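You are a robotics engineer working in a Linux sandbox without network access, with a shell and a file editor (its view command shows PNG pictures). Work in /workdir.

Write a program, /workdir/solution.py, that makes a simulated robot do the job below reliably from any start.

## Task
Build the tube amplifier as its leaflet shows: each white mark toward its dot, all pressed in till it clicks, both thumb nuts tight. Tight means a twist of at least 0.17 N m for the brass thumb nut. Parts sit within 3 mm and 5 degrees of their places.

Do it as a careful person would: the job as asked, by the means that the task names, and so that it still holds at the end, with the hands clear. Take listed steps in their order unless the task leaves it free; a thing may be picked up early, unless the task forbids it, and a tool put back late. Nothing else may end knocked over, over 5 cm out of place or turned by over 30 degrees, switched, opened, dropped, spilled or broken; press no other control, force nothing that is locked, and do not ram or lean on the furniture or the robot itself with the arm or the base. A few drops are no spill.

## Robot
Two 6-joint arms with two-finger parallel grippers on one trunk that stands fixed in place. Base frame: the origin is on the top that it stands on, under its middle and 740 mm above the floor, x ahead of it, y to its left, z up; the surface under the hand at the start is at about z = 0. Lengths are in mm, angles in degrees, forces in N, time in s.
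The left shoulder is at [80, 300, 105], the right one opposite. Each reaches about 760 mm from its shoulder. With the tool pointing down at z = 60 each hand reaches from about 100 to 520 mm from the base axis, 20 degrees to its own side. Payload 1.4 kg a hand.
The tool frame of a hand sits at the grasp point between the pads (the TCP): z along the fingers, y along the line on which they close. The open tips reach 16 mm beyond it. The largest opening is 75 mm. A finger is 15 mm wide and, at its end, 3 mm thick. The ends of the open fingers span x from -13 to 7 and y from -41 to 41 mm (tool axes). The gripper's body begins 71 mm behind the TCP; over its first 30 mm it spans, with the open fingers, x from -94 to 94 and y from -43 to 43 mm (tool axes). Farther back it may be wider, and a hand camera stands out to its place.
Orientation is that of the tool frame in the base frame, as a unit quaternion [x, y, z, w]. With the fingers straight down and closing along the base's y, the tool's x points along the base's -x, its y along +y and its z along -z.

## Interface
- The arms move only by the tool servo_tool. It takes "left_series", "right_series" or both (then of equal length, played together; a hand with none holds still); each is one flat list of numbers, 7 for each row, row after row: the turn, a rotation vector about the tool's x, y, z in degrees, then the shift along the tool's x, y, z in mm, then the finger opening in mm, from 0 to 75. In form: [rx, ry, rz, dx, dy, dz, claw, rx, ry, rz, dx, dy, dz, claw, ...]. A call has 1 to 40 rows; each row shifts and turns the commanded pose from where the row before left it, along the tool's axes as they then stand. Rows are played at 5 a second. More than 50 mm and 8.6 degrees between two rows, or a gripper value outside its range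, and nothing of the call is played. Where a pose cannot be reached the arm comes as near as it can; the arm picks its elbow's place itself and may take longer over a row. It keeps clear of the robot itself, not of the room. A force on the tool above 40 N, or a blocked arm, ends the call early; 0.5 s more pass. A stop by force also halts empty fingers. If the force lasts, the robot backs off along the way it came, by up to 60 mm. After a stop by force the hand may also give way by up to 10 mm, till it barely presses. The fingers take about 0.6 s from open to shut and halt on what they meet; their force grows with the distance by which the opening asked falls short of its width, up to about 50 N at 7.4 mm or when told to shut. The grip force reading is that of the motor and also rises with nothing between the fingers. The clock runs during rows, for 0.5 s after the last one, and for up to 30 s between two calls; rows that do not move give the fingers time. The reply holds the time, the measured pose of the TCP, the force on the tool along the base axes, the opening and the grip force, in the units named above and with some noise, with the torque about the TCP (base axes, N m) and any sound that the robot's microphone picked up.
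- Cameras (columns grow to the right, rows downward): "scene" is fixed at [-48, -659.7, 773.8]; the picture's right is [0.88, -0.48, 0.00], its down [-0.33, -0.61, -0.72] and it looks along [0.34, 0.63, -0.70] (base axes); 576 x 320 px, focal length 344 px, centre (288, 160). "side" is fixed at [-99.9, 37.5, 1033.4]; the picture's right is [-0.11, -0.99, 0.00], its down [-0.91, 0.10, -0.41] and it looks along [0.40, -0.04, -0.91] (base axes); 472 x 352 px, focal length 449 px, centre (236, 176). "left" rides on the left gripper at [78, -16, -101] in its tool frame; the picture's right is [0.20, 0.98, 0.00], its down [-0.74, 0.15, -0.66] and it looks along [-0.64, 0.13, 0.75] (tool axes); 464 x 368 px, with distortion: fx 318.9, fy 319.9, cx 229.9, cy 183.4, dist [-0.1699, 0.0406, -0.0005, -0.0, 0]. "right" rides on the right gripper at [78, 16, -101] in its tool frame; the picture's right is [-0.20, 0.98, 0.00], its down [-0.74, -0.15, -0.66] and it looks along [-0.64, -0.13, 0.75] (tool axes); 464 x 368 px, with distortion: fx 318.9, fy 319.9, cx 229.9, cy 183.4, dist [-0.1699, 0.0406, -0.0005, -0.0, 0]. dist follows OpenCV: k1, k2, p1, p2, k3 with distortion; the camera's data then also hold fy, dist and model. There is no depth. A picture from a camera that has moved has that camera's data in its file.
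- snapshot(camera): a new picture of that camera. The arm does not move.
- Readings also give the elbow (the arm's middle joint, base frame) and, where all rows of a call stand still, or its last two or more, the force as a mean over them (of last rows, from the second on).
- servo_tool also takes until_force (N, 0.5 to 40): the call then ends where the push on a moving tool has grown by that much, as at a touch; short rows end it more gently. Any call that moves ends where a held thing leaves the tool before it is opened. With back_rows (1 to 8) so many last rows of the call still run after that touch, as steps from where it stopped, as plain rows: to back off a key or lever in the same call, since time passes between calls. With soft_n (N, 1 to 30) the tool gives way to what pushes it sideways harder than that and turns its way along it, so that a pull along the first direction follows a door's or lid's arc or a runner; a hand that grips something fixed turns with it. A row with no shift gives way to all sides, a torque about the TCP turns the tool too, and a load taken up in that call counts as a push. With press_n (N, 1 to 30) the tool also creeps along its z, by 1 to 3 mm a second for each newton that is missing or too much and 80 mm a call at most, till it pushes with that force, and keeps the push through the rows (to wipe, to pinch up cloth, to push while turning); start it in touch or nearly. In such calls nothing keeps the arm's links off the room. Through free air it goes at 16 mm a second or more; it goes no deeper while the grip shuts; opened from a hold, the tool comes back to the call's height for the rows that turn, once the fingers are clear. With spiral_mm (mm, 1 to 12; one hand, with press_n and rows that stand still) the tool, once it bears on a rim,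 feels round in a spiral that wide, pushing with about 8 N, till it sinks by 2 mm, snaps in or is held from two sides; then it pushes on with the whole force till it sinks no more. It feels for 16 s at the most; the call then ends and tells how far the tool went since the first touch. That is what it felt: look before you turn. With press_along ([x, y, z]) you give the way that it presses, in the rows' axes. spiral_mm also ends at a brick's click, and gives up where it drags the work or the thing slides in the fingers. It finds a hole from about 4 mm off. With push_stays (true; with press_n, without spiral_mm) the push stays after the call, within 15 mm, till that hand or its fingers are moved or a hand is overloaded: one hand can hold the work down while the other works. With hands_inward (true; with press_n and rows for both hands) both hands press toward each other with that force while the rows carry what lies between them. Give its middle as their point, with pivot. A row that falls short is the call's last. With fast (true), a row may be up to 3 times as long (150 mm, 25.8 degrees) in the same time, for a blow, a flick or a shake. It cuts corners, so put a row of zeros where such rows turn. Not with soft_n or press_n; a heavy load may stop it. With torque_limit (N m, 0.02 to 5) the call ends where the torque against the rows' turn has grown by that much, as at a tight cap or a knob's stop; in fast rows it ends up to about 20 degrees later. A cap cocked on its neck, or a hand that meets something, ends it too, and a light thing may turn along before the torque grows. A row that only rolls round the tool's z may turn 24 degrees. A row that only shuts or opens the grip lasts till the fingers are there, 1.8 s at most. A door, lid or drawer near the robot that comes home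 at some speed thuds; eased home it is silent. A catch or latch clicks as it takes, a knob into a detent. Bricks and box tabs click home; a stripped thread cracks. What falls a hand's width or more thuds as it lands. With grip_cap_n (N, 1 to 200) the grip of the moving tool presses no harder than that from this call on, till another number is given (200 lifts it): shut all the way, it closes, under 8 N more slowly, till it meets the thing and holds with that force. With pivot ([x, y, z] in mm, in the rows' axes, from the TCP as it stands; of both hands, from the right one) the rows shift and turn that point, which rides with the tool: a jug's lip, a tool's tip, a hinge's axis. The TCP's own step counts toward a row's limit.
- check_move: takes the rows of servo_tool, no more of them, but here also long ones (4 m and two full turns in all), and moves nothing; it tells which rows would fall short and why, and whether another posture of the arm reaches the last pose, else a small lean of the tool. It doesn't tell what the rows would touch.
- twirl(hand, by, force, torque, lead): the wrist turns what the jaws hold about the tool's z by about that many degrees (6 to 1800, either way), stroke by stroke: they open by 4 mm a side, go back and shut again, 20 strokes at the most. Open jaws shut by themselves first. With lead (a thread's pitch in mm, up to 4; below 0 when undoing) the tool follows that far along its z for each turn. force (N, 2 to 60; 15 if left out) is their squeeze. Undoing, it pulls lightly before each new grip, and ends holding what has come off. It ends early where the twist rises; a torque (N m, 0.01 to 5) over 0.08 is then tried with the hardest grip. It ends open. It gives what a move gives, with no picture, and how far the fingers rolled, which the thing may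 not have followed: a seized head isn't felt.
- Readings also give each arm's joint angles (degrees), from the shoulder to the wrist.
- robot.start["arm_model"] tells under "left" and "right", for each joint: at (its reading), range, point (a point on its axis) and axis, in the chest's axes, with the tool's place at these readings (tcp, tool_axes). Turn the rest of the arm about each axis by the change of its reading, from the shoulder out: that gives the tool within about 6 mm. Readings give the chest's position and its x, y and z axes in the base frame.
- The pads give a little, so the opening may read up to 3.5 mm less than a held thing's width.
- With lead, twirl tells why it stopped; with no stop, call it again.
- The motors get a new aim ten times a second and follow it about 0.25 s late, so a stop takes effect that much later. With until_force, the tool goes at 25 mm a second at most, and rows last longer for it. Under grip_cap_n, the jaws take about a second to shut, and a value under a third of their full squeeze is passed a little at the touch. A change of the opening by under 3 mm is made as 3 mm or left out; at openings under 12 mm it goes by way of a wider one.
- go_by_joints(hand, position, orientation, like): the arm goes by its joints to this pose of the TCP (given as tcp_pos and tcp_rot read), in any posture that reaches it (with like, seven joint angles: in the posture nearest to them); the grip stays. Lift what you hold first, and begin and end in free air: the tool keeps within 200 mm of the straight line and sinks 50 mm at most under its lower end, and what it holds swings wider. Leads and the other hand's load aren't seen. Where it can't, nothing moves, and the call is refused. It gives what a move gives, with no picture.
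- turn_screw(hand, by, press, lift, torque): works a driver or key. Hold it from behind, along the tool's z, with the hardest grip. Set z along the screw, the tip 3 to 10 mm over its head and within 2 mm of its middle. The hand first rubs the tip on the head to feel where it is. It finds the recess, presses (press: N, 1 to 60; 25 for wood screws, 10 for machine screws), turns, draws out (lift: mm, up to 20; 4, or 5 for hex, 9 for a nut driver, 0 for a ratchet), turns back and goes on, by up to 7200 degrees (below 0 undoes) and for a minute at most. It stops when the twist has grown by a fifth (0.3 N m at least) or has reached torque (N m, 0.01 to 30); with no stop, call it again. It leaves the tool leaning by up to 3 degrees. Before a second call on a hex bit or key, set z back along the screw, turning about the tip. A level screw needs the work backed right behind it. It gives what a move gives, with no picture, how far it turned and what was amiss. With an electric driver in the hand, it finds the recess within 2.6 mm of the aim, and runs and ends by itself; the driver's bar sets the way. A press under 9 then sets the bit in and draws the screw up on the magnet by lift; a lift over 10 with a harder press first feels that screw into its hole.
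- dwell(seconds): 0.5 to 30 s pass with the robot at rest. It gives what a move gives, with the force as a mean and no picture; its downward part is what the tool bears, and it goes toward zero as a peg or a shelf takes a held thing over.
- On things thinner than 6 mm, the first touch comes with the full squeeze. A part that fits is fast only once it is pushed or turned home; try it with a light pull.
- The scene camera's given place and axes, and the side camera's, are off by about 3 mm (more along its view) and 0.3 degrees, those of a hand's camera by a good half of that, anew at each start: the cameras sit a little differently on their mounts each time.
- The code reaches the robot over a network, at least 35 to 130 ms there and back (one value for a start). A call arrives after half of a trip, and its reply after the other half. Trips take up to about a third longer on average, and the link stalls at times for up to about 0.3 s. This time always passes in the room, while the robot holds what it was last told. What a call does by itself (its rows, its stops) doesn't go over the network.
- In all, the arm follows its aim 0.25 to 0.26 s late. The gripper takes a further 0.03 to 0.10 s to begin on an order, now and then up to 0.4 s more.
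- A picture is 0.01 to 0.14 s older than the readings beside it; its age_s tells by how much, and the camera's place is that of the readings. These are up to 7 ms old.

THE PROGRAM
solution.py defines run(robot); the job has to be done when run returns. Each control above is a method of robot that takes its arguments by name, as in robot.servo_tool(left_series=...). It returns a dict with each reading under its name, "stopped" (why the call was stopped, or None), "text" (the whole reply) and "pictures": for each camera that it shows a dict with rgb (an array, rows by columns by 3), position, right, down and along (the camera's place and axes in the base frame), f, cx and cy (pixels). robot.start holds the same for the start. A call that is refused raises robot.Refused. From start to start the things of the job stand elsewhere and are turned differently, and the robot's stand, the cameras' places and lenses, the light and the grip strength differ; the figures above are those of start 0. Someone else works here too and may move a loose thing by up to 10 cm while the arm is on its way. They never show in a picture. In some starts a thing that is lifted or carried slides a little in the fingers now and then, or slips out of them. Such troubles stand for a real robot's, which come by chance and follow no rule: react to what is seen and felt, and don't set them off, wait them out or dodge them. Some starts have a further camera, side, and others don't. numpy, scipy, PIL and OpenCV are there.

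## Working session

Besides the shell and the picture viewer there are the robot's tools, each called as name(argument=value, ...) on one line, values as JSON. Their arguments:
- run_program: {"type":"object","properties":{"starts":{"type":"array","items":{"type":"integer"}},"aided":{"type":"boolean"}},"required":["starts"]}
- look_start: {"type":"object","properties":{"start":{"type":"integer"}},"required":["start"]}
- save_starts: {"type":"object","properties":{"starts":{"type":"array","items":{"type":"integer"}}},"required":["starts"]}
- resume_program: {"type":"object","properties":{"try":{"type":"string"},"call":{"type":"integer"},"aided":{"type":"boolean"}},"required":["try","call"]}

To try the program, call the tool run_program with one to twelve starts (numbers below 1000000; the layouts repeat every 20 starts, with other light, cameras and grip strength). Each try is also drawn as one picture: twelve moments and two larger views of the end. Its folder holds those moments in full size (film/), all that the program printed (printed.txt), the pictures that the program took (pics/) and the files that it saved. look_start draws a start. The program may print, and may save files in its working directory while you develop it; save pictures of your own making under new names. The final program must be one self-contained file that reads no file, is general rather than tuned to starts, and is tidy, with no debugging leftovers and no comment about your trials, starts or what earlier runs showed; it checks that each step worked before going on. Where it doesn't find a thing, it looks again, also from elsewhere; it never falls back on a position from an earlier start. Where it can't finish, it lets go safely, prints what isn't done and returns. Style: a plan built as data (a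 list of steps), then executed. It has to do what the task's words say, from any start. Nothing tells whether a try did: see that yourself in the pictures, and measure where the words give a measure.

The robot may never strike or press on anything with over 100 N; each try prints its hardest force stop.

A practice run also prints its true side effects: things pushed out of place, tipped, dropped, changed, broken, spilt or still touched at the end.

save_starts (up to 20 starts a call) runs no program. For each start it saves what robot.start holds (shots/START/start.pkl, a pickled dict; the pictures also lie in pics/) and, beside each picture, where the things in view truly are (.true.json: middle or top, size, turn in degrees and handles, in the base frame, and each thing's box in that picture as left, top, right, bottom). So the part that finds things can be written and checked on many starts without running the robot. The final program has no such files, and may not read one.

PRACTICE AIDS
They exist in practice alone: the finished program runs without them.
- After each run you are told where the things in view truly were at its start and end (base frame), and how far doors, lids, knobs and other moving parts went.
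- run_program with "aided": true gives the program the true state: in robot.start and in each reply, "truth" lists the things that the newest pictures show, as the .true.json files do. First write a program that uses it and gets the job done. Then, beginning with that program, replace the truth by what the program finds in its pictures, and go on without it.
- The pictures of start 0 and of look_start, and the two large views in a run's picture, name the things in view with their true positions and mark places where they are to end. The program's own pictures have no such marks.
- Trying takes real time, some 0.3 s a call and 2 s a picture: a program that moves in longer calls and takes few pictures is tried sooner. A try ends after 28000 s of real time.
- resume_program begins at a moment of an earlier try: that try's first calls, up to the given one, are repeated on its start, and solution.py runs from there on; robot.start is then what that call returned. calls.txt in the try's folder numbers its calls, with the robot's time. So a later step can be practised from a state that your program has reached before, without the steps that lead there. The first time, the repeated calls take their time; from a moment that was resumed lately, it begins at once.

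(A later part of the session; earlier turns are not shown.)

```bash
cd /workdir && wc -l src/*.py && cat src/a_base.py src/b_arm.py
```

```text
  124 src/a_base.py
  231 src/b_arm.py
  247 src/c_view.py
  107 src/d_chassis.py
  132 src/e_parts.py
  141 src/e_search.py
   91 src/f_space.py
  176 src/g_bench.py
  290 src/h_hands.py
  163 src/i_guard.py
  119 src/j_nuts.py
   60 src/z_run.py
 1881 total
"""Builds the tube amplifier of the leaflet with two soft arms and their hand cameras.

The arms' readings are off by degrees, so each arm is first calibrated on the chassis, whose
shape is known. Every part is found by its outline, and steered into its place by a picture
that shows the part and the chassis together. Lengths are in mm, angles in degrees.
"""
import functools
import itertools
from dataclasses import dataclass, replace

import cv2
import numpy as np
from scipy.sparse.csgraph import dijkstra
from scipy.spatial.transform import Rotation

UP = np.array([0.0, 0.0, 1.0])
HANDS = ("left", "right")


class Trouble(Exception):
    """A step did not go as it should."""


class Stopped(Trouble):
    """A move ended early."""


# ---------------------------------------------------------------- geometry

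def turn(vector):
    """The rotation matrix of a rotation vector."""
    return cv2.Rodrigues(np.radians(np.asarray(vector, float)))[0]


def angles(rotation):
    """The rotation vector of a rotation matrix."""
    skew = (rotation - rotation.T)[[2, 0, 1], [1, 2, 0]] / 2
    sine, cosine = np.linalg.norm(skew), (np.trace(rotation) - 1) / 2
    if cosine < -0.9:
        return Rotation.from_matrix(rotation).as_rotvec(degrees=True)
    return np.degrees(skew * (np.arctan2(sine, cosine) / sine if sine > 1e-9 else 1.0))


def frame(place=(0, 0, 0), rotation=np.eye(3)):
    pose = np.eye(4)
    pose[:3, :3], pose[:3, 3] = rotation, place
    return pose


def upright(place, yaw=0.0):
    return frame(place, turn(UP * yaw))


def tool_pose(place, yaw, lean):
    """Fingers down, closing level, and leaning away from the camera's side by lean."""
    return frame(place, turn(UP * yaw) @ turn([0, -lean, 0]) @ np.diag([-1.0, 1.0, -1.0]))


def inverse(pose):
    return frame(-pose[:3, 3] @ pose[:3, :3], pose[:3, :3].T)


def carry(pose, points):
    return np.asarray(points, float) @ pose[:3, :3].T + pose[:3, 3]


def shifted(pose, shift):
    return frame(pose[:3, 3] + shift, pose[:3, :3])


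def nudged(pose, step):
    """The pose shifted by step[:3] and turned about its own origin by step[3:]."""
    return frame(pose[:3, 3] + step[:3], turn(step[3:]) @ pose[:3, :3])


def gap(start, end):
    """The step that nudges start into end."""
    return np.r_[end[:3, 3] - start[:3, 3], angles(end[:3, :3] @ start[:3, :3].T)]


def between(start, end, shift, swing):
    """Poses from start (left out) to end, at most shift and swing apart."""
    step = gap(start, end)
    count = int(max(np.linalg.norm(step[:3]) / shift, np.linalg.norm(step[3:]) / swing)) + 1
    return [nudged(start, step * (i + 1) / count) for i in range(count)]


def unit(vector):
    return vector / np.linalg.norm(vector)


def wrap(angle):
    return (angle + 180.0) % 360.0 - 180.0


def bearing(vector):
    return float(np.degrees(np.arctan2(vector[1], vector[0])))


def yaw_of(pose):
    """The heading of an upright thing or of a hand whose fingers close level."""
    return wrap(bearing(pose[:3, 1]) - 90.0)


def lean_of(pose):
    return float(np.degrees(np.arctan2(-pose[2, 0], -pose[2, 2])))


def tilt_of(pose):
    return float(np.degrees(np.arccos(np.clip(pose[2, 2], -1, 1))))


def minimise(misses, values, rounds=4, outlier=3.0):
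    """Gauss-Newton on misses that are scaled to their deviations; large ones count less."""
    values = np.array(values, float)
    for done in range(rounds):
        miss = misses(values)
        slopes = np.array([misses(values + step) - miss for step in np.eye(len(values)) * 0.01]).T
        slopes *= 100.0
        weights = outlier / np.maximum(np.abs(miss), outlier) if done else np.ones(len(miss))
        values -= np.linalg.lstsq(slopes * np.sqrt(weights)[:, None], miss * np.sqrt(weights))[0]
    return values


# ---------------------------------------------------------------- the arms

class Chain:
    """The kinematics of one arm, with a model of how its readings err."""

    # Joint offsets, sag of the three pitch joints, shift and turn of the base and of the camera.
    SPREAD = np.repeat([0.7, 3.0, 0.7, 3.0, 0.7, 1.8, 0.2], 3)
    # The joints' springs in N m per radian.
    STIFFNESS = np.array([85.0, 85.0, 85.0, 11.0, 11.0, 11.0])

    def __init__(self, model, chest):
        self.used = [i for i, axis in enumerate(model["axis"]) if any(axis)]
        self.home = np.array(model["at"])[self.used]
        self.limits = np.array(model["range"])[self.used]
        self.points = carry(chest, np.array(model["point"])[self.used])
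        axes = np.array(model["axis"])[self.used] @ chest[:3, :3].T
        self.axes = axes / np.linalg.norm(axes, axis=1, keepdims=True)
        tool_axes = Rotation.from_matrix(np.array(model["tool_axes"]).T).as_matrix()
        self.tool = chest @ frame(model["tcp"], tool_axes)
        self.home_jacobian = self.forward(self.home)[1]
        self.errors = np.zeros(len(self.SPREAD))
        self.guess = self.home

    def forward(self, joints):
        """The tool's pose and its Jacobian."""
        rotation, shift, points, axes = np.eye(3), np.zeros(3), [], []
        for point, axis, angle in zip(self.points, self.axes, joints - self.home):
            points.append(rotation @ point + shift)
            axes.append(rotation @ axis)
            rotation = rotation @ turn(axis * angle)
            shift = points[-1] - rotation @ point
        pose = frame(shift, rotation) @ self.tool
        axes, self.pivots = np.array(axes), np.array(points)
        return pose, np.vstack([np.radians(np.cross(axes, pose[:3, 3] - points)).T, axes.T])

    def solve(self, pose):
        """Joint angles for a pose, whatever their limits, or None."""
        for start in (self.guess, self.home):
            joints = start.copy()
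            for _ in range(25):
                reached, jacobian = self.forward(joints)
                miss = gap(reached, pose)
                if np.abs(miss).max() < 0.02:
                    if self.margin(joints) > 0:
                        self.guess = joints
                    return joints
                step = np.linalg.solve(jacobian.T @ jacobian + 1e-3 * np.eye(6), jacobian.T @ miss)
                joints = joints + step * min(1.0, 20.0 / np.abs(step).max())
        return None

    def margin(self, joints):
        if joints is None:
            return -90.0
        return min((joints - self.limits[:, 0]).min(), (self.limits[:, 1] - joints).min())

    def offsets(self, jacobian, errors):
        offsets = errors[:6].copy()
        offsets[1:4] += errors[6:9] * (self.home_jacobian - jacobian)[2, 1:4] / np.radians(300.0)
        return offsets

    def footing(self, errors):
        """The base's displacement, given that the TCP is read about right at the start."""
        drift = self.home_jacobian[:3] @ errors[:6]
        return nudged(frame(self.tool[:3, 3]), errors[9:15]) @ frame(-self.tool[:3, 3] - drift)

    def correction(self, joints, errors=None):
        """The transform that takes a read pose to the true one."""
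        errors = self.errors if errors is None else errors
        read, jacobian = self.forward(joints)
        true = self.forward(joints + self.offsets(jacobian, errors))[0]
        return self.footing(errors) @ true @ inverse(read)

    def mount(self, nominal, errors=None):
        """The camera's pose in the tool's frame."""
        return nudged(nominal, (self.errors if errors is None else errors)[15:])

    def joints_for(self, pose):
        """What the joints read when the tool truly is at this pose, or None."""
        joints = self.solve(inverse(self.footing(self.errors)) @ pose)
        if joints is None:
            return None
        return joints - self.offsets(self.forward(joints)[1], self.errors)

    def reaches(self, pose, margin=2.5):
        """Whether the joints allow the pose, and the hand stays off its own upper arm."""
        if self.margin(self.joints_for(pose)) < margin:
            return False
        upper_arm = np.linspace(self.pivots[1] - 100 * UP, self.pivots[1], 4)
        upper_arm = np.vstack([upper_arm, np.linspace(self.pivots[1], self.pivots[2], 10)])
        hand = carry(pose, [(78, 0, -101), (0, 0, 0)])
        return np.linalg.norm(upper_arm[:, None] - hand, axis=2).min() > 80

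    def wound(self, joints, lever, force):
        """How far a force, at a lever from the TCP, winds the joints' springs."""
        jacobian = self.forward(joints + self.errors[:6])[1]
        torque = np.degrees(jacobian[:3]).T @ force + jacobian[3:].T @ np.cross(lever, force)
        return np.degrees(torque / 1000 / self.STIFFNESS)

    def loaded(self, aim, lever, force):
        """The aim that makes the hand, resting at aim, push with just this force."""
        joints = self.solve(aim)
        if joints is None:
            raise Trouble("a pose is out of reach")
        wound = self.forward(joints + self.wound(joints, lever, force))[0]
        return wound @ inverse(self.forward(joints)[0]) @ aim


class Link:
    """The robot, its newest reply and what it has heard."""

    def __init__(self, robot):
        self.robot, self.reply, self.sounds = robot, robot.start, []

    def call(self, control, **arguments):
        reply = getattr(self.robot, control)(**arguments)
        self.sounds += [line for line in reply["text"].splitlines() if line.startswith("heard")]
        return reply

    def play(self, aims, rest=0, **options):
        """Sends the commanded poses of one or both arms as rows, which count in tenths."""
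        count = max(map(len, aims.values())) + rest
        for first in range(0, count, 40):
            series = {}
            for arm, poses in aims.items():
                rows = series[arm.name + "_series"] = []
                for index in range(first, min(first + 40, count)):
                    step = inverse(arm.aim) @ poses[index] if index < len(poses) else np.eye(4)
                    row = np.round([*angles(step[:3, :3]), *step[:3, 3], arm.claw], 1)
                    arm.aim = arm.aim @ frame(row[3:6], turn(row[:3]))
                    rows += row.tolist()
            try:
                self.reply = self.call("servo_tool", **series, **options)
                stopped = self.reply["stopped"] or next(
                    (line for line in self.reply["text"].splitlines() if "out of reach" in line), None)
            except self.robot.Refused as refusal:
                stopped = str(refusal)
            if stopped:
                for arm in aims:
                    arm.aim = arm.reading
                raise Stopped(stopped)

    def heard(self, sound):
        return any(sound in line for line in self.sounds)


class Arm:
    """Moves one hand through true poses."""

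    OPEN = 75.0

    def __init__(self, link, name):
        self.link, self.name, start = link, name, link.robot.start
        chest = frame(start["chest position"], np.array(start["chest axes"]).T)
        self.chain = Chain(start["arm_model"][name], chest)
        self.base = self.chain.points[0]
        self.side = np.sign(self.base[1])
        self.rest = np.array([260.0, self.base[1], 210.0])
        self.aim = self.reading
        self.claw = self.OPEN
        # The camera's given place is off by a shift that stays the same in the base frame.
        camera = picture_pose(start["pictures"][name])
        self.lens = frame((78, -16 * self.side, -101), (inverse(self.reading) @ camera)[:3, :3])
        self.misplaced = (camera - self.reading @ self.lens)[:3, 3]
        self.part = self.hold = self.taken = None
        self.middle = 0.0

    def read(self, quantity):
        return np.array(self.link.reply["%s_%s" % (self.name, quantity)], float)

    @property
    def reading(self):
        return frame(self.read("tcp_pos"), Rotation.from_quat(self.read("tcp_rot")).as_matrix())

    @property
    def joints(self):
        return self.read("joint angles")[self.chain.used]

    @property
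    def pose(self):
        return self.chain.correction(self.joints) @ self.reading

    @property
    def opening(self):
        return float(self.read("opening"))

    def as_read(self, pose):
        joints = self.chain.joints_for(pose)
        if joints is None:
            raise Trouble("a pose is out of the %s arm's reach" % self.name)
        return inverse(self.chain.correction(joints)) @ pose

    def play(self, aims, rest=0, **options):
        self.link.play({self: aims}, rest, **options)

    def move(self, *poses, step=20.0, swing=6.0, rest=0):
        """Goes through true poses in straight lines."""
        aims = [self.aim]
        for pose in poses:
            aims += between(aims[-1], self.as_read(pose), step, swing)
        self.play(aims[1:], rest)

    def nudge(self, change, step=20.0, rest=0):
        """Shifts and turns the commanded pose."""
        change = np.r_[change, np.zeros(6 - len(change))]
        self.play(between(self.aim, nudged(self.aim, change), step, 6.0), rest)

    def settle(self, pose, within=0.8, tries=5):
        """Works against the joints' friction till the hand is at the pose."""
        for _ in range(tries):
            miss = gap(self.pose, pose)
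            if np.linalg.norm(miss[:3]) < within and np.linalg.norm(miss[3:]) < 0.8:
                break
            self.nudge(miss * [0.8, 0.8, 0.6, 0.6, 0.6, 0.6])

    def fingers(self, opening, rest=2, **options):
        self.claw = float(np.clip(opening, 0.0, self.OPEN))
        self.play([], rest, **options)

    def look(self):
        """A picture of the hand's camera, placed by the calibrated readings."""
        view = View(self.link.call("snapshot", camera=self.name)["pictures"][self.name])
        view.hand, view.joints, view.opening = self.name, self.joints, self.opening
        view.reading = shifted(view.pose, -self.misplaced) @ inverse(self.lens)
        self.place(view)
        return view

    def place(self, view, errors=None):
        view.mount = self.chain.mount(self.lens, errors)
        view.pose = self.chain.correction(view.joints, errors) @ view.reading @ view.mount
```

```bash
cd /workdir && cat src/f_space.py src/g_bench.py
```

```text
# ---------------------------------------------------------------- room to move

def grid(*spans, spacing=10.0):
    """The points of a box that is given by its spans."""
    ticks = [np.linspace(low, high, int(np.ceil((high - low) / spacing)) + 1) for low, high in spans]
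    return np.stack(np.meshgrid(*ticks), -1).reshape(-1, len(spans))


@functools.lru_cache(maxsize=64)
def hand_points(arm, opening):
    """Points on the outside of a hand, in its tool frame."""
    points = [grid((-94, 7), (-50, 50), (-63, -63)), grid((-94, 7), (-43, 43), (-100, -100), spacing=20),
              grid((7, 64), (-25, 25), (-85, -85)), arm.lens[:3, 3] + grid(*[(-16, 16)] * 3)]
    for z in np.linspace(16, -62, 12):
        back = np.interp(z, [-62, 16], [-90, -3])
        thickness = np.interp(z, [-62, -40, -20, 0, 16], [35, 20, 12, 6, 3])
        points += [grid((back, 7), (y, y), (z, z), spacing=8)
                   for side in (-1, 1) for y in side * (opening / 2 + np.array([0, thickness]))]
    return np.vstack(points)


def block(pose, top, radius=0.0, half=(0.0, 0.0)):
    """An upright obstacle: a rectangle, grown by a radius, from the floor to its top."""
    return (*pose[:2, 3], *pose[:2, 0], *half, radius, top)


def clearance(points, blocks):
    """How near the points come to the blocks; below zero within one."""
    x, y, cosine, sine, half_x, half_y, radius, top = np.array(blocks).T[:, :, None]
    x, y = points[:, 0] - x, points[:, 1] - y
    aside = np.hypot(np.maximum(np.abs(x * cosine + y * sine) - half_x, 0),
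                     np.maximum(np.abs(y * cosine - x * sine) - half_y, 0)) - radius
    above = points[:, 2] - top
    outside = np.hypot(np.maximum(aside, 0), np.maximum(above, 0))
    return float(np.where(outside > 0, outside, np.minimum(np.maximum(aside, above), above / 4)).min())


def within_reach(arm, place, yaw, lean):
    """The pose with the least lean, from this one on, that the arm reaches well."""
    poses = (tool_pose(place, yaw, more) for more in np.arange(lean, 60, 3))
    return next((pose for pose in poses if arm.chain.reaches(pose, 5.0)), None)


def stations(arm, start, goal):
    """Poses by way of which a hand may get from start to goal."""
    found = []
    for pose, back, rise in itertools.product((start, goal), (0, 50, 110), (0, 35, 70, 110, 150)):
        place = pose[:3, 3] + UP * rise - turn(UP * yaw_of(pose))[:, 0] * back
        if (back or rise) and place[2] < 275:
            found.append(within_reach(arm, place, yaw_of(pose), lean_of(pose)))
    for y, z in itertools.product(np.arange(-100, 301, 100) * arm.side, (170, 240)):
        place = np.array([250.0, y, z])
        found.append(within_reach(arm, place, bearing(place - arm.base) / 2, 12))
    return [pose for pose in found if pose is not None]


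def route(arm, goal, points, blocks):
    """The poses of a short way to the goal on which the points keep clear of the blocks."""
    start = arm.pose
    least = min(4.0, *(clearance(carry(pose, points), blocks) - 1.5 for pose in (start, goal)))
    nodes = [start, goal] + stations(arm, start, goal)
    places = np.array([carry(node, [(0, 0, 0), (80, 0, -100)]).ravel() for node in nodes])
    costs = np.linalg.norm(places[:, None] - places, axis=2) + 15.0

    def hazard(first, second):
        total = 0.0
        for pose in between(first, second, 12.0, 5.0)[::-1]:
            carried = carry(pose, points)
            room = clearance(carried, blocks)
            far = np.linalg.norm(gap(start, pose)) > 25
            if room < least or far and not arm.chain.reaches(pose, 1.5):
                return np.inf
            total += 0.5 * max(0.0, 25.0 - room) ** 2 + 0.5 * max(0.0, 75.0 - carried[:, 2].min())
        return total

    checked = set()
    while True:
        lengths, previous = dijkstra(costs, indices=0, return_predecessors=True)
        if not np.isfinite(lengths[1]):
            raise Trouble("the %s hand finds no free way" % arm.name)
        way = [1]
        while way[0]:
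            way.insert(0, previous[way[0]])
        legs = [leg for leg in zip(way, way[1:]) if leg not in checked]
        if not legs:
            return [nodes[index] for index in way[1:]]
        for first, second in legs:
            costs[first, second] += hazard(nodes[first], nodes[second])
        checked.update(legs)


# ---------------------------------------------------------------- what is on the bench

# Places in the chassis' frame (y to the arm's own side), yaws and leans of calibrating looks.
CALIBRATING_LOOKS = [((-95, 20, 110), 0, 10), ((-55, 10, 105), -50, 14), ((-30, 20, 110), 20, 20),
                     ((-115, 100, 90), -30, 4), ((-125, 200, 130), -45, 10),
                     ((-60, 245, 110), -65, 18)]
# Places in the chassis' frame at which the arms look for parts.
SURVEY_SPOTS = [(-30, 340), (-50, 260), (-140, 220), (-150, 40)]
# The heights on which a part that has been moved may stand.
LEVELS = (0.0, MAT_Z, RACK_Z)


class Bench:
    """The arms, and what is known of the chassis and the parts."""

    def __init__(self, robot):
        self.link = Link(robot)
        self.arms = {hand: Arm(self.link, hand) for hand in HANDS}
        self.chassis, self.parts = None, []
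        self.missed = []

    def on_chassis(self, x, y, z=0.0):
        return self.chassis @ upright((x, y, z))

    def blocks(self, *ignored):
        """All that the hands have to keep clear of."""
        spot = self.on_chassis
        floor = max([MAT_Z] + [kind.stands + kind.height + 5 for kind in KINDS if self.lacking(kind)])
        blocks = [block(np.eye(4), floor, half=(2000, 2000)),
                  block(spot(-2, 0), DECK_Z + 4, half=(97, 173)),
                  block(spot(400, 0), 500, half=(210, 2000))]
        for places, radius, top in ((SOCKETS, SOCKET_R, SOCKET_Z), (COLLARS, COLLAR_R, COLLAR_Z),
                                    (SHAFTS, SHAFT_R, SHAFT_Z), (POSTS, POST_R, POST_Z),
                                    (POSTS, STUD_R, STUD_Z)):
            blocks += [block(spot(*place), DECK_Z + top, radius) for place in places]
        held = [arm.part for arm in self.arms.values()]
        for part in self.parts:
            if part not in ignored and part not in held:
                blocks.append(block(part.pose, part.pillar[4], part.kind.radius, (0, part.kind.length)))
        return blocks

    def pillars(self, *ignored):
        """All that may hide something."""
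        held = [arm.part for arm in self.arms.values()]
        posts = [(*self.on_chassis(*post)[:2, 3], POST_R - 1, DECK_Z, DECK_Z + POST_Z) for post in POSTS]
        box = [(*self.on_chassis(x, y)[:2, 3], radius, 0, DECK_Z - 2) for x, y, radius in
               [(0, y, 92) for y in (-78, -26, 26, 78)] + [(x, y, 30) for x in (-64, 60) for y in (-140, 140)]]
        return posts + box + [part.pillar for part in self.parts if part not in ignored and part not in held]

    def travel(self, arm, goal, *ignored):
        """Takes a hand, with what it holds, to a pose by a free way."""
        points = hand_points(arm, max(arm.opening, arm.claw))
        if arm.part:
            points = np.vstack([points, carry(arm.hold, arm.part.kind.hull())])
        arm.move(*route(arm, goal, points, self.blocks(*ignored)), rest=1)

    def park(self, arm):
        self.travel(arm, within_reach(arm, arm.rest, 0, 12))

    def outlook(self, arm, point, heading, distance):
        """A free pose from which the camera sees a point, from about this heading and distance."""
        blocks, points, choices = self.blocks(), hand_points(arm, arm.OPEN), []
        for aside, lean, further, lower in itertools.product(
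                range(-90, 91, 15), range(0, 33, 8), (-30, 0, 30, 60, 100), (-8, 0, 7)):
            sight = turn([0, lower - 25, 0]) @ [0, 0.08 * arm.side, 1] * (distance + further)
            pose = tool_pose((0, 0, 0), heading + aside, lean)
            pose = shifted(pose, point - carry(pose, arm.lens[:3, 3] + sight))
            cost = abs(aside) + abs(further) / 2 + lean / 2 + 3 * abs(lower)
            choices.append((cost, len(choices), pose))
        for _, _, pose in sorted(choices):
            if arm.chain.reaches(pose, 4.0) and clearance(carry(pose, points), blocks) > 18:
                return pose
        raise Trouble("the %s hand finds no place to look from" % arm.name)

    def first_sight(self, arm):
        """Looks round from high up till the chassis shows."""
        for y, yaw in ((50, -10), (150, -25), (-40, 0), (220, 0), (100, 15)):
            arm.move(within_reach(arm, (245, arm.side * y, 220), arm.side * yaw, 12), rest=1)
            view = arm.look()
            fit = find_chassis(view)
            if fit:
                return view, inverse(view.pose) @ fit.pose
        raise Trouble("the chassis is not to be seen")

    def calibrate(self):
        """Finds the chassis, and learns from it how each arm's readings err."""
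        for arm in self.arms.values():
            risen = within_reach(arm, arm.pose[:3, 3] + (-25, 0, 50), 0, 8)
            arm.move(risen, within_reach(arm, arm.rest, 0, 12))
        sightings = []
        for arm in self.arms.values():
            sightings.append(self.first_sight(arm))
            for (x, y, z), yaw, lean in CALIBRATING_LOOKS:
                self.chassis = calibrate(self.arms, sightings)
                pose = within_reach(arm, self.on_chassis(x, arm.side * y, z)[:3, 3],
                                    yaw_of(self.chassis) + arm.side * yaw, lean)
                if pose is None:
                    continue
                self.travel(arm, pose)
                view = arm.look()
                fit = find_chassis(view) or track_chassis(view, self.chassis, 3.0)
                if fit:
                    sightings.append((view, inverse(view.pose) @ fit.pose))
            self.park(arm)
        self.chassis = calibrate(self.arms, sightings)

    def loose(self, kind):
        return [part for part in self.parts if part.kind is kind and not part.fitted]

    def lacking(self, kind):
        return KIT[kind] - sum(part.kind is kind for part in self.parts)

    def is_free(self, part):
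        """Whether a part could stand here, given all else that is known."""
        probe = part.place[None] + UP * 12
        return clearance(probe, self.blocks(part)[1:]) > 0.6 * part.kind.radius

    def take_stock(self, views, kind, levels, near=None):
        """Adds the parts of a kind that are lacking, as far as these views show them."""
        found = []
        for level in levels:
            seen = []
            for view in views:
                centre = view.at_height(view.centre * [1, 0.65], level) if near is None else near
                seen += filter(self.is_free, search(view, kind, np.r_[centre[:2], level],
                                                    240 if near is None else 130, self.pillars()))
            for part in apart(seen):
                merit = sum(other.merit - 0.45 for other in seen
                            if np.linalg.norm(other.place - part.place) < (7 if len(levels) == 1 else 4))
                found.append(replace(part, merit=merit + 0.1 * (level == kind.stands) - 0.1))
        self.parts += [part for part in apart(found) if part.merit > 0.2][:self.lacking(kind)]

    def look_at(self, arm, point, aside=0.0):
        self.travel(arm, self.outlook(arm, point, yaw_of(self.chassis) + aside, 250))
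        return arm.look()

    def arm_for(self, place):
        """The arm on a place's side, with the other one out of its way."""
        arm = self.arms["left" if carry(inverse(self.chassis), place)[1] > 0 else "right"]
        self.give_room(arm)
        return arm

    def give_room(self, arm):
        for other in self.arms.values():
            if other is not arm and np.linalg.norm(other.pose[:3, 3] - other.rest) > 30:
                self.park(other)

    def survey(self, aside=0.0):
        """Looks over the mat for all parts that are lacking."""
        views = []
        for arm in self.arms.values():
            self.give_room(arm)
            views += [self.look_at(arm, self.on_chassis(x, arm.side * y, -30)[:3, 3], arm.side * aside)
                      for x, y in SURVEY_SPOTS]
        for kind in filter(self.lacking, KINDS):
            self.take_stock(views, kind, {kind.stands, *LEVELS} if aside else [kind.stands])

    def miss(self, part):
        """Notes that a part is not where it was."""
        self.parts.remove(part)
        self.missed.append(part)

    def gather(self):
        """Looks for what is lacking: round where it was last, then everywhere, from several sides."""
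        while self.missed:
            part = self.missed.pop()
            arm, views = self.arm_for(part.place), []
            for shift, aside in (((0, 0), 25), ((-50, 0), -25), ((30, 60), 0), ((30, -60), 0)):
                views.append(self.look_at(arm, np.r_[part.place[:2] + shift, RACK_Z], aside))
                if len(views) > 1:
                    self.take_stock(views, part.kind, {part.kind.stands, *LEVELS}, part.place)
                if not self.lacking(part.kind):
                    break
        for aside in (0, -35, 30):
            if any(map(self.lacking, KINDS)):
                self.survey(aside)
```

```bash
cd /workdir && cat src/h_hands.py
```

```text
# ---------------------------------------------------------------- taking and fitting parts

# The point between the pads through which a held part's axis runs.
PAD = np.array([1.0, 0.0, 8.0])


# Shifts (toward the rear, to the left) and turns with which a part that does not go in is tried.
TRIES = [(0, 0, 0), (0, 0, 0), (1.5, 0, 0), (-1.5, 0, 0), (0, 1.3, 2), (0, -1.3, -2), (3, 0, 2),
         (-3, 0, -2), (1.8, 1.5, -3), (-1.8, -1.5, 3), (1.8, -1.5, 0), (-1.8, 1.5, 0)]


@dataclass(frozen=True)
class Slot:
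    """Where a part belongs, in the chassis' frame."""
    kind: Kind
    place: tuple
    seat: float                     # the height of the part when it is home
    rim: float                      # how much higher it stands when it is caught on the rim
    over: float = 0.0               # how much higher still it has to come in
    clicks: bool = True

    def __str__(self):
        side = "left" if self.place[1] > 0 else "right" if self.place[1] < 0 else "middle"
        return "%s %s" % (side, self.kind.name)


def grasp_of(kind, yaw, lean):
    """A hand's pose in the frame of the part that it holds."""
    return tool_pose(UP * kind.grip, yaw, lean) @ frame(-PAD)


def squared_up(kind, hold):
    """A part's pose in the hand once the pads have centred it."""
    axis = hold[:3, 2] * [1, 0, 1]
    rotation = turn(np.degrees(np.cross(hold[:3, 2], axis / np.linalg.norm(axis)))) @ hold[:3, :3]
    if kind.square:
        rotation = rotation @ turn(UP * ((bearing(rotation[1]) + 45) % 90 - 45))
    middle = carry(hold, UP * kind.grip) * [1, 0, 1]
    return frame(middle - rotation[:, 2] * kind.grip, rotation)


def fit_held(view, kind, hold, pillars=()):
    """A held part as the picture has it, near the pose that it had in the hand."""
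    pose, across = view.tool @ hold, view.tool[:3, 1]
    axes = np.array([np.cross(across, pose[:3, 2]), across, pose[:3, 2]])
    swing = np.radians(np.cross(np.eye(3), pose[:3, 2] * kind.grip)).T
    spread = np.array([1.2, 2.0, 1.2, 0.5, 1.2, 1.0 if kind.square else 3.0])
    whiten = np.block([[axes, axes @ swing], [np.zeros((3, 3)), axes]]) / spread[:, None]
    depth = np.r_[unit(pose[:3, 3] - view.eye), 0, 0, 0] / (0.025 * kind.height)
    return fit_part(view, kind.lifted, pose, np.vstack([whiten, depth]), pillars)


def slid_holds(view, kind, hold, count=5):
    """The likeliest poses in the hand of a part that has slid and swung between the pads."""
    shape = kind.lifted.body(carry(inverse(view.tool @ hold), view.eye), 4.0)
    slides = grid((-15, 15), (0, 0), (-15, 24), spacing=1.0)
    middle, found = frame(carry(hold, UP * kind.grip)), []
    unlikely = 0.02 * np.abs(slides @ hold[:3, :2]).sum(1) + 0.002 * np.abs(slides @ hold[:3, 2])
    for swing in range(-30, 31, 3):
        swung = nudged(middle, np.array([0, 0, 0, 0, swing, 0])) @ inverse(middle) @ hold
        points, onward = (carry(view.tool, carry(swung, shape[:, :3] + step * shape[:, 3:]) + slides[:, None])
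                          for step in (0, 0.5))
        doubts = unlikely + 0.003 * abs(swing)
        scores = matches(view, points, onward) - doubts
        best = scores.argmax()
        found.append((scores[best], shifted(swung, slides[best]), doubts[best]))
    return [entry[1:] for entry in sorted(found, key=lambda entry: -entry[0])[:count]]


class Hands(Bench):
    """Takes parts and fits them."""

    def __init__(self, robot, slots):
        super().__init__(robot)
        self.empty = list(slots)

    def part_for(self, slot):
        """The loose part that is as far to the left among its like as the slot is among the empty ones."""
        rank = sum(other.kind is slot.kind and other.place[1] < slot.place[1] for other in self.empty)
        parts = sorted(self.loose(slot.kind), key=lambda part: carry(inverse(self.chassis), part.place)[1])
        if not parts:
            raise Trouble("no %s is to be found" % slot.kind.name)
        return parts[min(rank, len(parts) - 1)]

    def ease(self, arm, kind, pose, rise, blocks):
        """How awkward it is to hold a part from this pose, and to come and go from above."""
        if not (arm.chain.reaches(shifted(pose, UP * rise), 2.5) and arm.chain.reaches(pose, 4.0)):
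            return np.inf
        points = carry(pose, hand_points(arm, kind.width + 16))
        room = clearance(points, blocks[1:])
        return np.inf if room < 3 else 0.25 * max(0.0, 12.0 - room) ** 2

    def strain(self, arm, pose, point):
        """How far the wrist is wound by pressing down at a point."""
        joints = arm.chain.joints_for(pose)
        wound = arm.chain.wound(joints, point - pose[:3, 3], -35.0 * UP)
        return np.linalg.norm(wound[3:]) if arm.chain.margin(joints + wound) > 1 else np.inf

    def choose_grasp(self, arm, part, home, rise, least_lean=6):
        """The cost, the grasp and the part's pose at home for the easiest way to bring it there."""
        kind, blocks = part.kind, self.blocks(part, *self.beneath(home))
        start = upright(part.place, yaw_of(part.pose if kind.marked else self.chassis))
        yaws = (-90, 0, 90) if kind.square else range(-90, 91, 10)
        best = (np.inf, None, None)
        for lean in range(least_lean, 43, 4):
            takes, gives = [], []
            for yaw in yaws:
                grasp, aside = grasp_of(kind, yaw, lean), (yaw / 40) ** 2 + bool(kind.stripe) * (yaw / 30) ** 4
                takes.append(self.ease(arm, kind, start @ grasp, 35, blocks) + aside / 2)
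                gives.append(self.ease(arm, kind, home @ grasp, rise, blocks) + aside / 2)
                if np.isfinite(gives[-1]):
                    gives[-1] += self.strain(arm, home @ grasp, home[:3, 3])
            for (i, take), (j, give) in itertools.product(enumerate(takes), enumerate(gives)):
                if (i == j or not kind.marked) and take + give < best[0]:
                    best = (take + give, inverse(part.pose) @ start @ grasp_of(kind, yaws[i], lean),
                            home @ upright((0, 0, 0), yaws[j] - yaws[i]) @ inverse(start) @ upright(part.place, yaw_of(part.pose)))
        return best

    def beneath(self, pose):
        return [part for part in self.parts if np.linalg.norm((part.place - pose[:3, 3])[:2]) < 5]

    def sight_part(self, arm, part, reach):
        """Brings a standing part's pose up to date, if it shows within reach of its place.

        Within a few millimetres the outline is enough: glare may hide the part's colour.
        """
        kind = part.kind if reach > 10 else replace(part.kind, paints=())
        for seen in search(arm.look(), kind, part.place, reach, self.pillars(part), 4):
            if not seen.turned:
                seen.pose = seen.pose @ upright((0, 0, 0), yaw_of(part.pose) - yaw_of(seen.pose))
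            part.pose, part.turned, part.merit = seen.pose, seen.turned or part.turned, seen.merit
            return True
        return False

    def pick(self, arm, part, grasp):
        """Takes a standing part and lifts it clear."""
        kind = part.kind
        arm.claw = min(arm.OPEN, kind.width + 24)

        def over(rise, back=0.0):
            pose = upright(part.place, yaw_of(part.pose)) @ grasp @ frame((0, -arm.middle, 0))
            place = pose[:3, 3] + UP * rise - turn(UP * yaw_of(pose))[:, 0] * back
            return within_reach(arm, place, yaw_of(pose), lean_of(pose)) if back else frame(place, pose[:3, :3])

        planned = part.pose
        self.travel(arm, next(pose for pose in (over(kind.height - kind.grip + 25, back) for back in (30, 15, 0)) if pose is not None))
        for rise, reach in ((20, 15), (0, 6)):
            if not self.sight_part(arm, part, reach):
                self.miss(part)
                raise Trouble("the %s is not where it was" % kind.name)
            say('  seen', round(part.merit, 2), gap(planned, part.pose))
            arm.move(over(rise), step=10, rest=1)
        arm.settle(over(0), 1.2, 3)
        arm.fingers(0, 4)
        if abs(arm.opening - kind.width) > 3:
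            raise Trouble("the fingers missed the %s" % kind.name)
        arm.part, arm.hold = part, squared_up(kind, inverse(arm.pose) @ part.pose)
        arm.taken = shifted(arm.hold, [0, arm.middle, 0])
        arm.nudge(UP * (kind.spigot + 22), step=6)
        self.sight_held(arm, arm.look())
        arm.middle += 0.6 * (carry(arm.hold, UP * kind.grip)[1] - arm.middle)

    def sight_held(self, arm, view):
        """Brings the pose of the part in the hand up to date."""
        kind = arm.part.kind
        if abs(arm.opening - kind.width) > 3:
            raise Trouble("the %s is lost" % kind.name)
        seen = fit_held(view, kind, arm.taken)
        if seen.merit < 0.7:
            bar = seen.merit + 0.15
            for hold, doubt in slid_holds(view, kind, arm.taken):
                other = fit_held(view, kind, hold)
                if other.merit - doubt > bar:
                    seen, bar = other, other.merit - doubt
                    say('  SLID', gap(arm.taken, inverse(view.tool) @ other.pose))
                    arm.taken = inverse(view.tool) @ other.pose
        say('  held', view.n, round(seen.merit, 2), gap(arm.taken, inverse(view.tool) @ seen.pose))
        if seen.merit > 0.5:
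            arm.hold = inverse(view.tool) @ seen.pose

    def sight_chassis(self, view, otherwise=np.eye(4)):
        """How the chassis appears displaced in this view."""
        covered = [socket for socket in SOCKETS + COLLARS if self.beneath(self.on_chassis(*socket))]
        held = [Part(arm.part.kind, view.tool @ arm.hold).pillar for arm in self.arms.values() if arm.part]
        fit = track_chassis(view, self.chassis, 1.0, self.pillars() + held, covered)
        say('  chassis', view.n, fit and (fit.count, round(fit.support, 2), gap(self.chassis, fit.pose)))
        return fit.pose @ inverse(self.chassis) if fit else otherwise

    def insert(self, arm, slot, home):
        """Steers the held part into its slot, till it rests there. Tells where its home truly is."""
        def hand_at(rise):
            return shifted(target, UP * rise) @ inverse(arm.hold)

        seen, target, start = np.eye(4), home, slot.rim + slot.over
        approach = hand_at(start + 22)
        self.travel(arm, approach if arm.chain.reaches(approach) else hand_at(start + 10))
        for x, y, yaw in TRIES:
            for rise, within in ((start + 7, 2.5), (start + 4, 1.0)):
                view = arm.look()
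                self.sight_held(arm, view)
                seen = self.sight_chassis(view, seen)
                target = nudged(seen @ home, np.array([x, y, 0, 0, 0, yaw]))
                arm.settle(hand_at(rise), within)
            self.lower(arm, target)
            if self.press(arm, target, (6, 10)) < 6.5:
                return target
            arm.look()
            start = slot.rim
            arm.move(hand_at(start + 6), step=5)
        raise Trouble("the %s does not go in" % slot)

    def lower(self, arm, home, weight=1.0):
        """Lets the held part down in small steps, keeping it over its home, till it bears.

        The hand's aim is then left by weight below where the hand is.
        """
        asked = rise = gap(home, arm.pose @ arm.hold)[2]
        while rise - asked < 4.0 and asked > -1.0:
            miss = gap(arm.pose, shifted(home, UP * rise) @ inverse(arm.hold))
            arm.nudge(0.6 * miss - [0, 0, 2.5, 0, 0, 0], step=2.0)
            asked, rise = asked - 2.5, gap(home, arm.pose @ arm.hold)[2]
            say('  down', round(asked, 1), gap(home, arm.pose @ arm.hold), arm.read('contact_force'))
        arm.nudge(UP * max(0.0, rise - asked - weight))

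    def press(self, arm, home, forces):
        """Presses straight down, ever harder till a click. Tells how far above home the part is."""
        rest, lever = arm.aim, home[:3, 3] - arm.pose[:3, 3]
        last, rise = 0, gap(home, arm.pose @ arm.hold)[2]
        for force in forces:
            if self.link.heard("snap") or rise < -9:
                break
            try:
                arm.play([arm.chain.loaded(rest, lever, -UP * push) for push in np.arange(last + 2, force + 1, 2)], 1)
            except Stopped as stop:
                say('  STOP', stop)
                return gap(home, arm.pose @ arm.hold)[2]
            sunk = rise - gap(home, arm.pose @ arm.hold)[2]
            rest, last, rise = shifted(rest, -UP * sunk), force, rise - sunk
            say('  press', force, gap(home, arm.pose @ arm.hold), arm.read('contact_force'), self.link.sounds)
        rest = shifted(rest, UP * 0.08 * last)
        arm.play([arm.chain.loaded(rest, lever, -UP * push) for push in np.linspace(last, 0, 5)[1:]])
        return rise

    def let_go(self, arm, pose):
        """Leaves the held part at a pose and draws back."""
        part = arm.part
        arm.fingers(part.kind.width + 14, 3)
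        part.pose, arm.part, arm.hold = pose, None, None
        rise = part.kind.height - part.kind.grip + 20
        up = within_reach(arm, arm.pose[:3, 3] + UP * rise, yaw_of(arm.pose), lean_of(arm.pose))
        arm.move(shifted(arm.pose, UP * 10) if up is None else up, step=8, rest=1)

    def set_down(self, arm, pose):
        """Stands the held part on a free place."""
        self.travel(arm, shifted(pose, UP * 25) @ inverse(arm.hold))
        self.sight_held(arm, arm.look())
        arm.move(shifted(pose, UP * 6) @ inverse(arm.hold), step=6)
        self.lower(arm, shifted(pose, UP * -5))
        self.let_go(arm, pose)

    def is_home(self, arm, part):
        """Whether the part shows where it belongs."""
        view = arm.look()
        home = self.sight_chassis(view) @ part.pose
        seen = fit_part(view, part.kind, home, [1, 1, 2, 1, 1, 3], self.pillars(part))
        miss = gap(home, seen.pose)
        say('  home', view.n, round(seen.merit, 2), seen.turned, miss)
        return seen.merit > 0.5 and np.linalg.norm(miss[:3]) < 3

    def fit(self, slot):
        home = self.on_chassis(*slot.place, slot.seat)
        part = self.part_for(slot)
        arm = self.arm_for(part.place)
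        cost, grasp, goal = self.choose_grasp(arm, part, home, slot.rim + slot.over + 12)
        if not np.isfinite(cost):
            raise Trouble("there is no way to hold the %s" % slot)
        say(slot, arm.name, round(cost, 1), 'yaw', round(yaw_of(part.pose @ grasp)), round(yaw_of(goal @ grasp)), 'lean', round(lean_of(grasp)))
        self.pick(arm, part, grasp)
        save_state(self, 'picked')
        self.link.sounds.clear()
        seat = self.insert(arm, slot, goal)
        arm.look()
        self.press(arm, seat, (14, 18, 22, 26, 30, 34, 38) if slot.clicks else (14, 20))
        say('RESULT', slot, self.link.sounds)
        arm.look()
        self.let_go(arm, goal)
        part.fitted = True
        self.is_home(arm, part)
```

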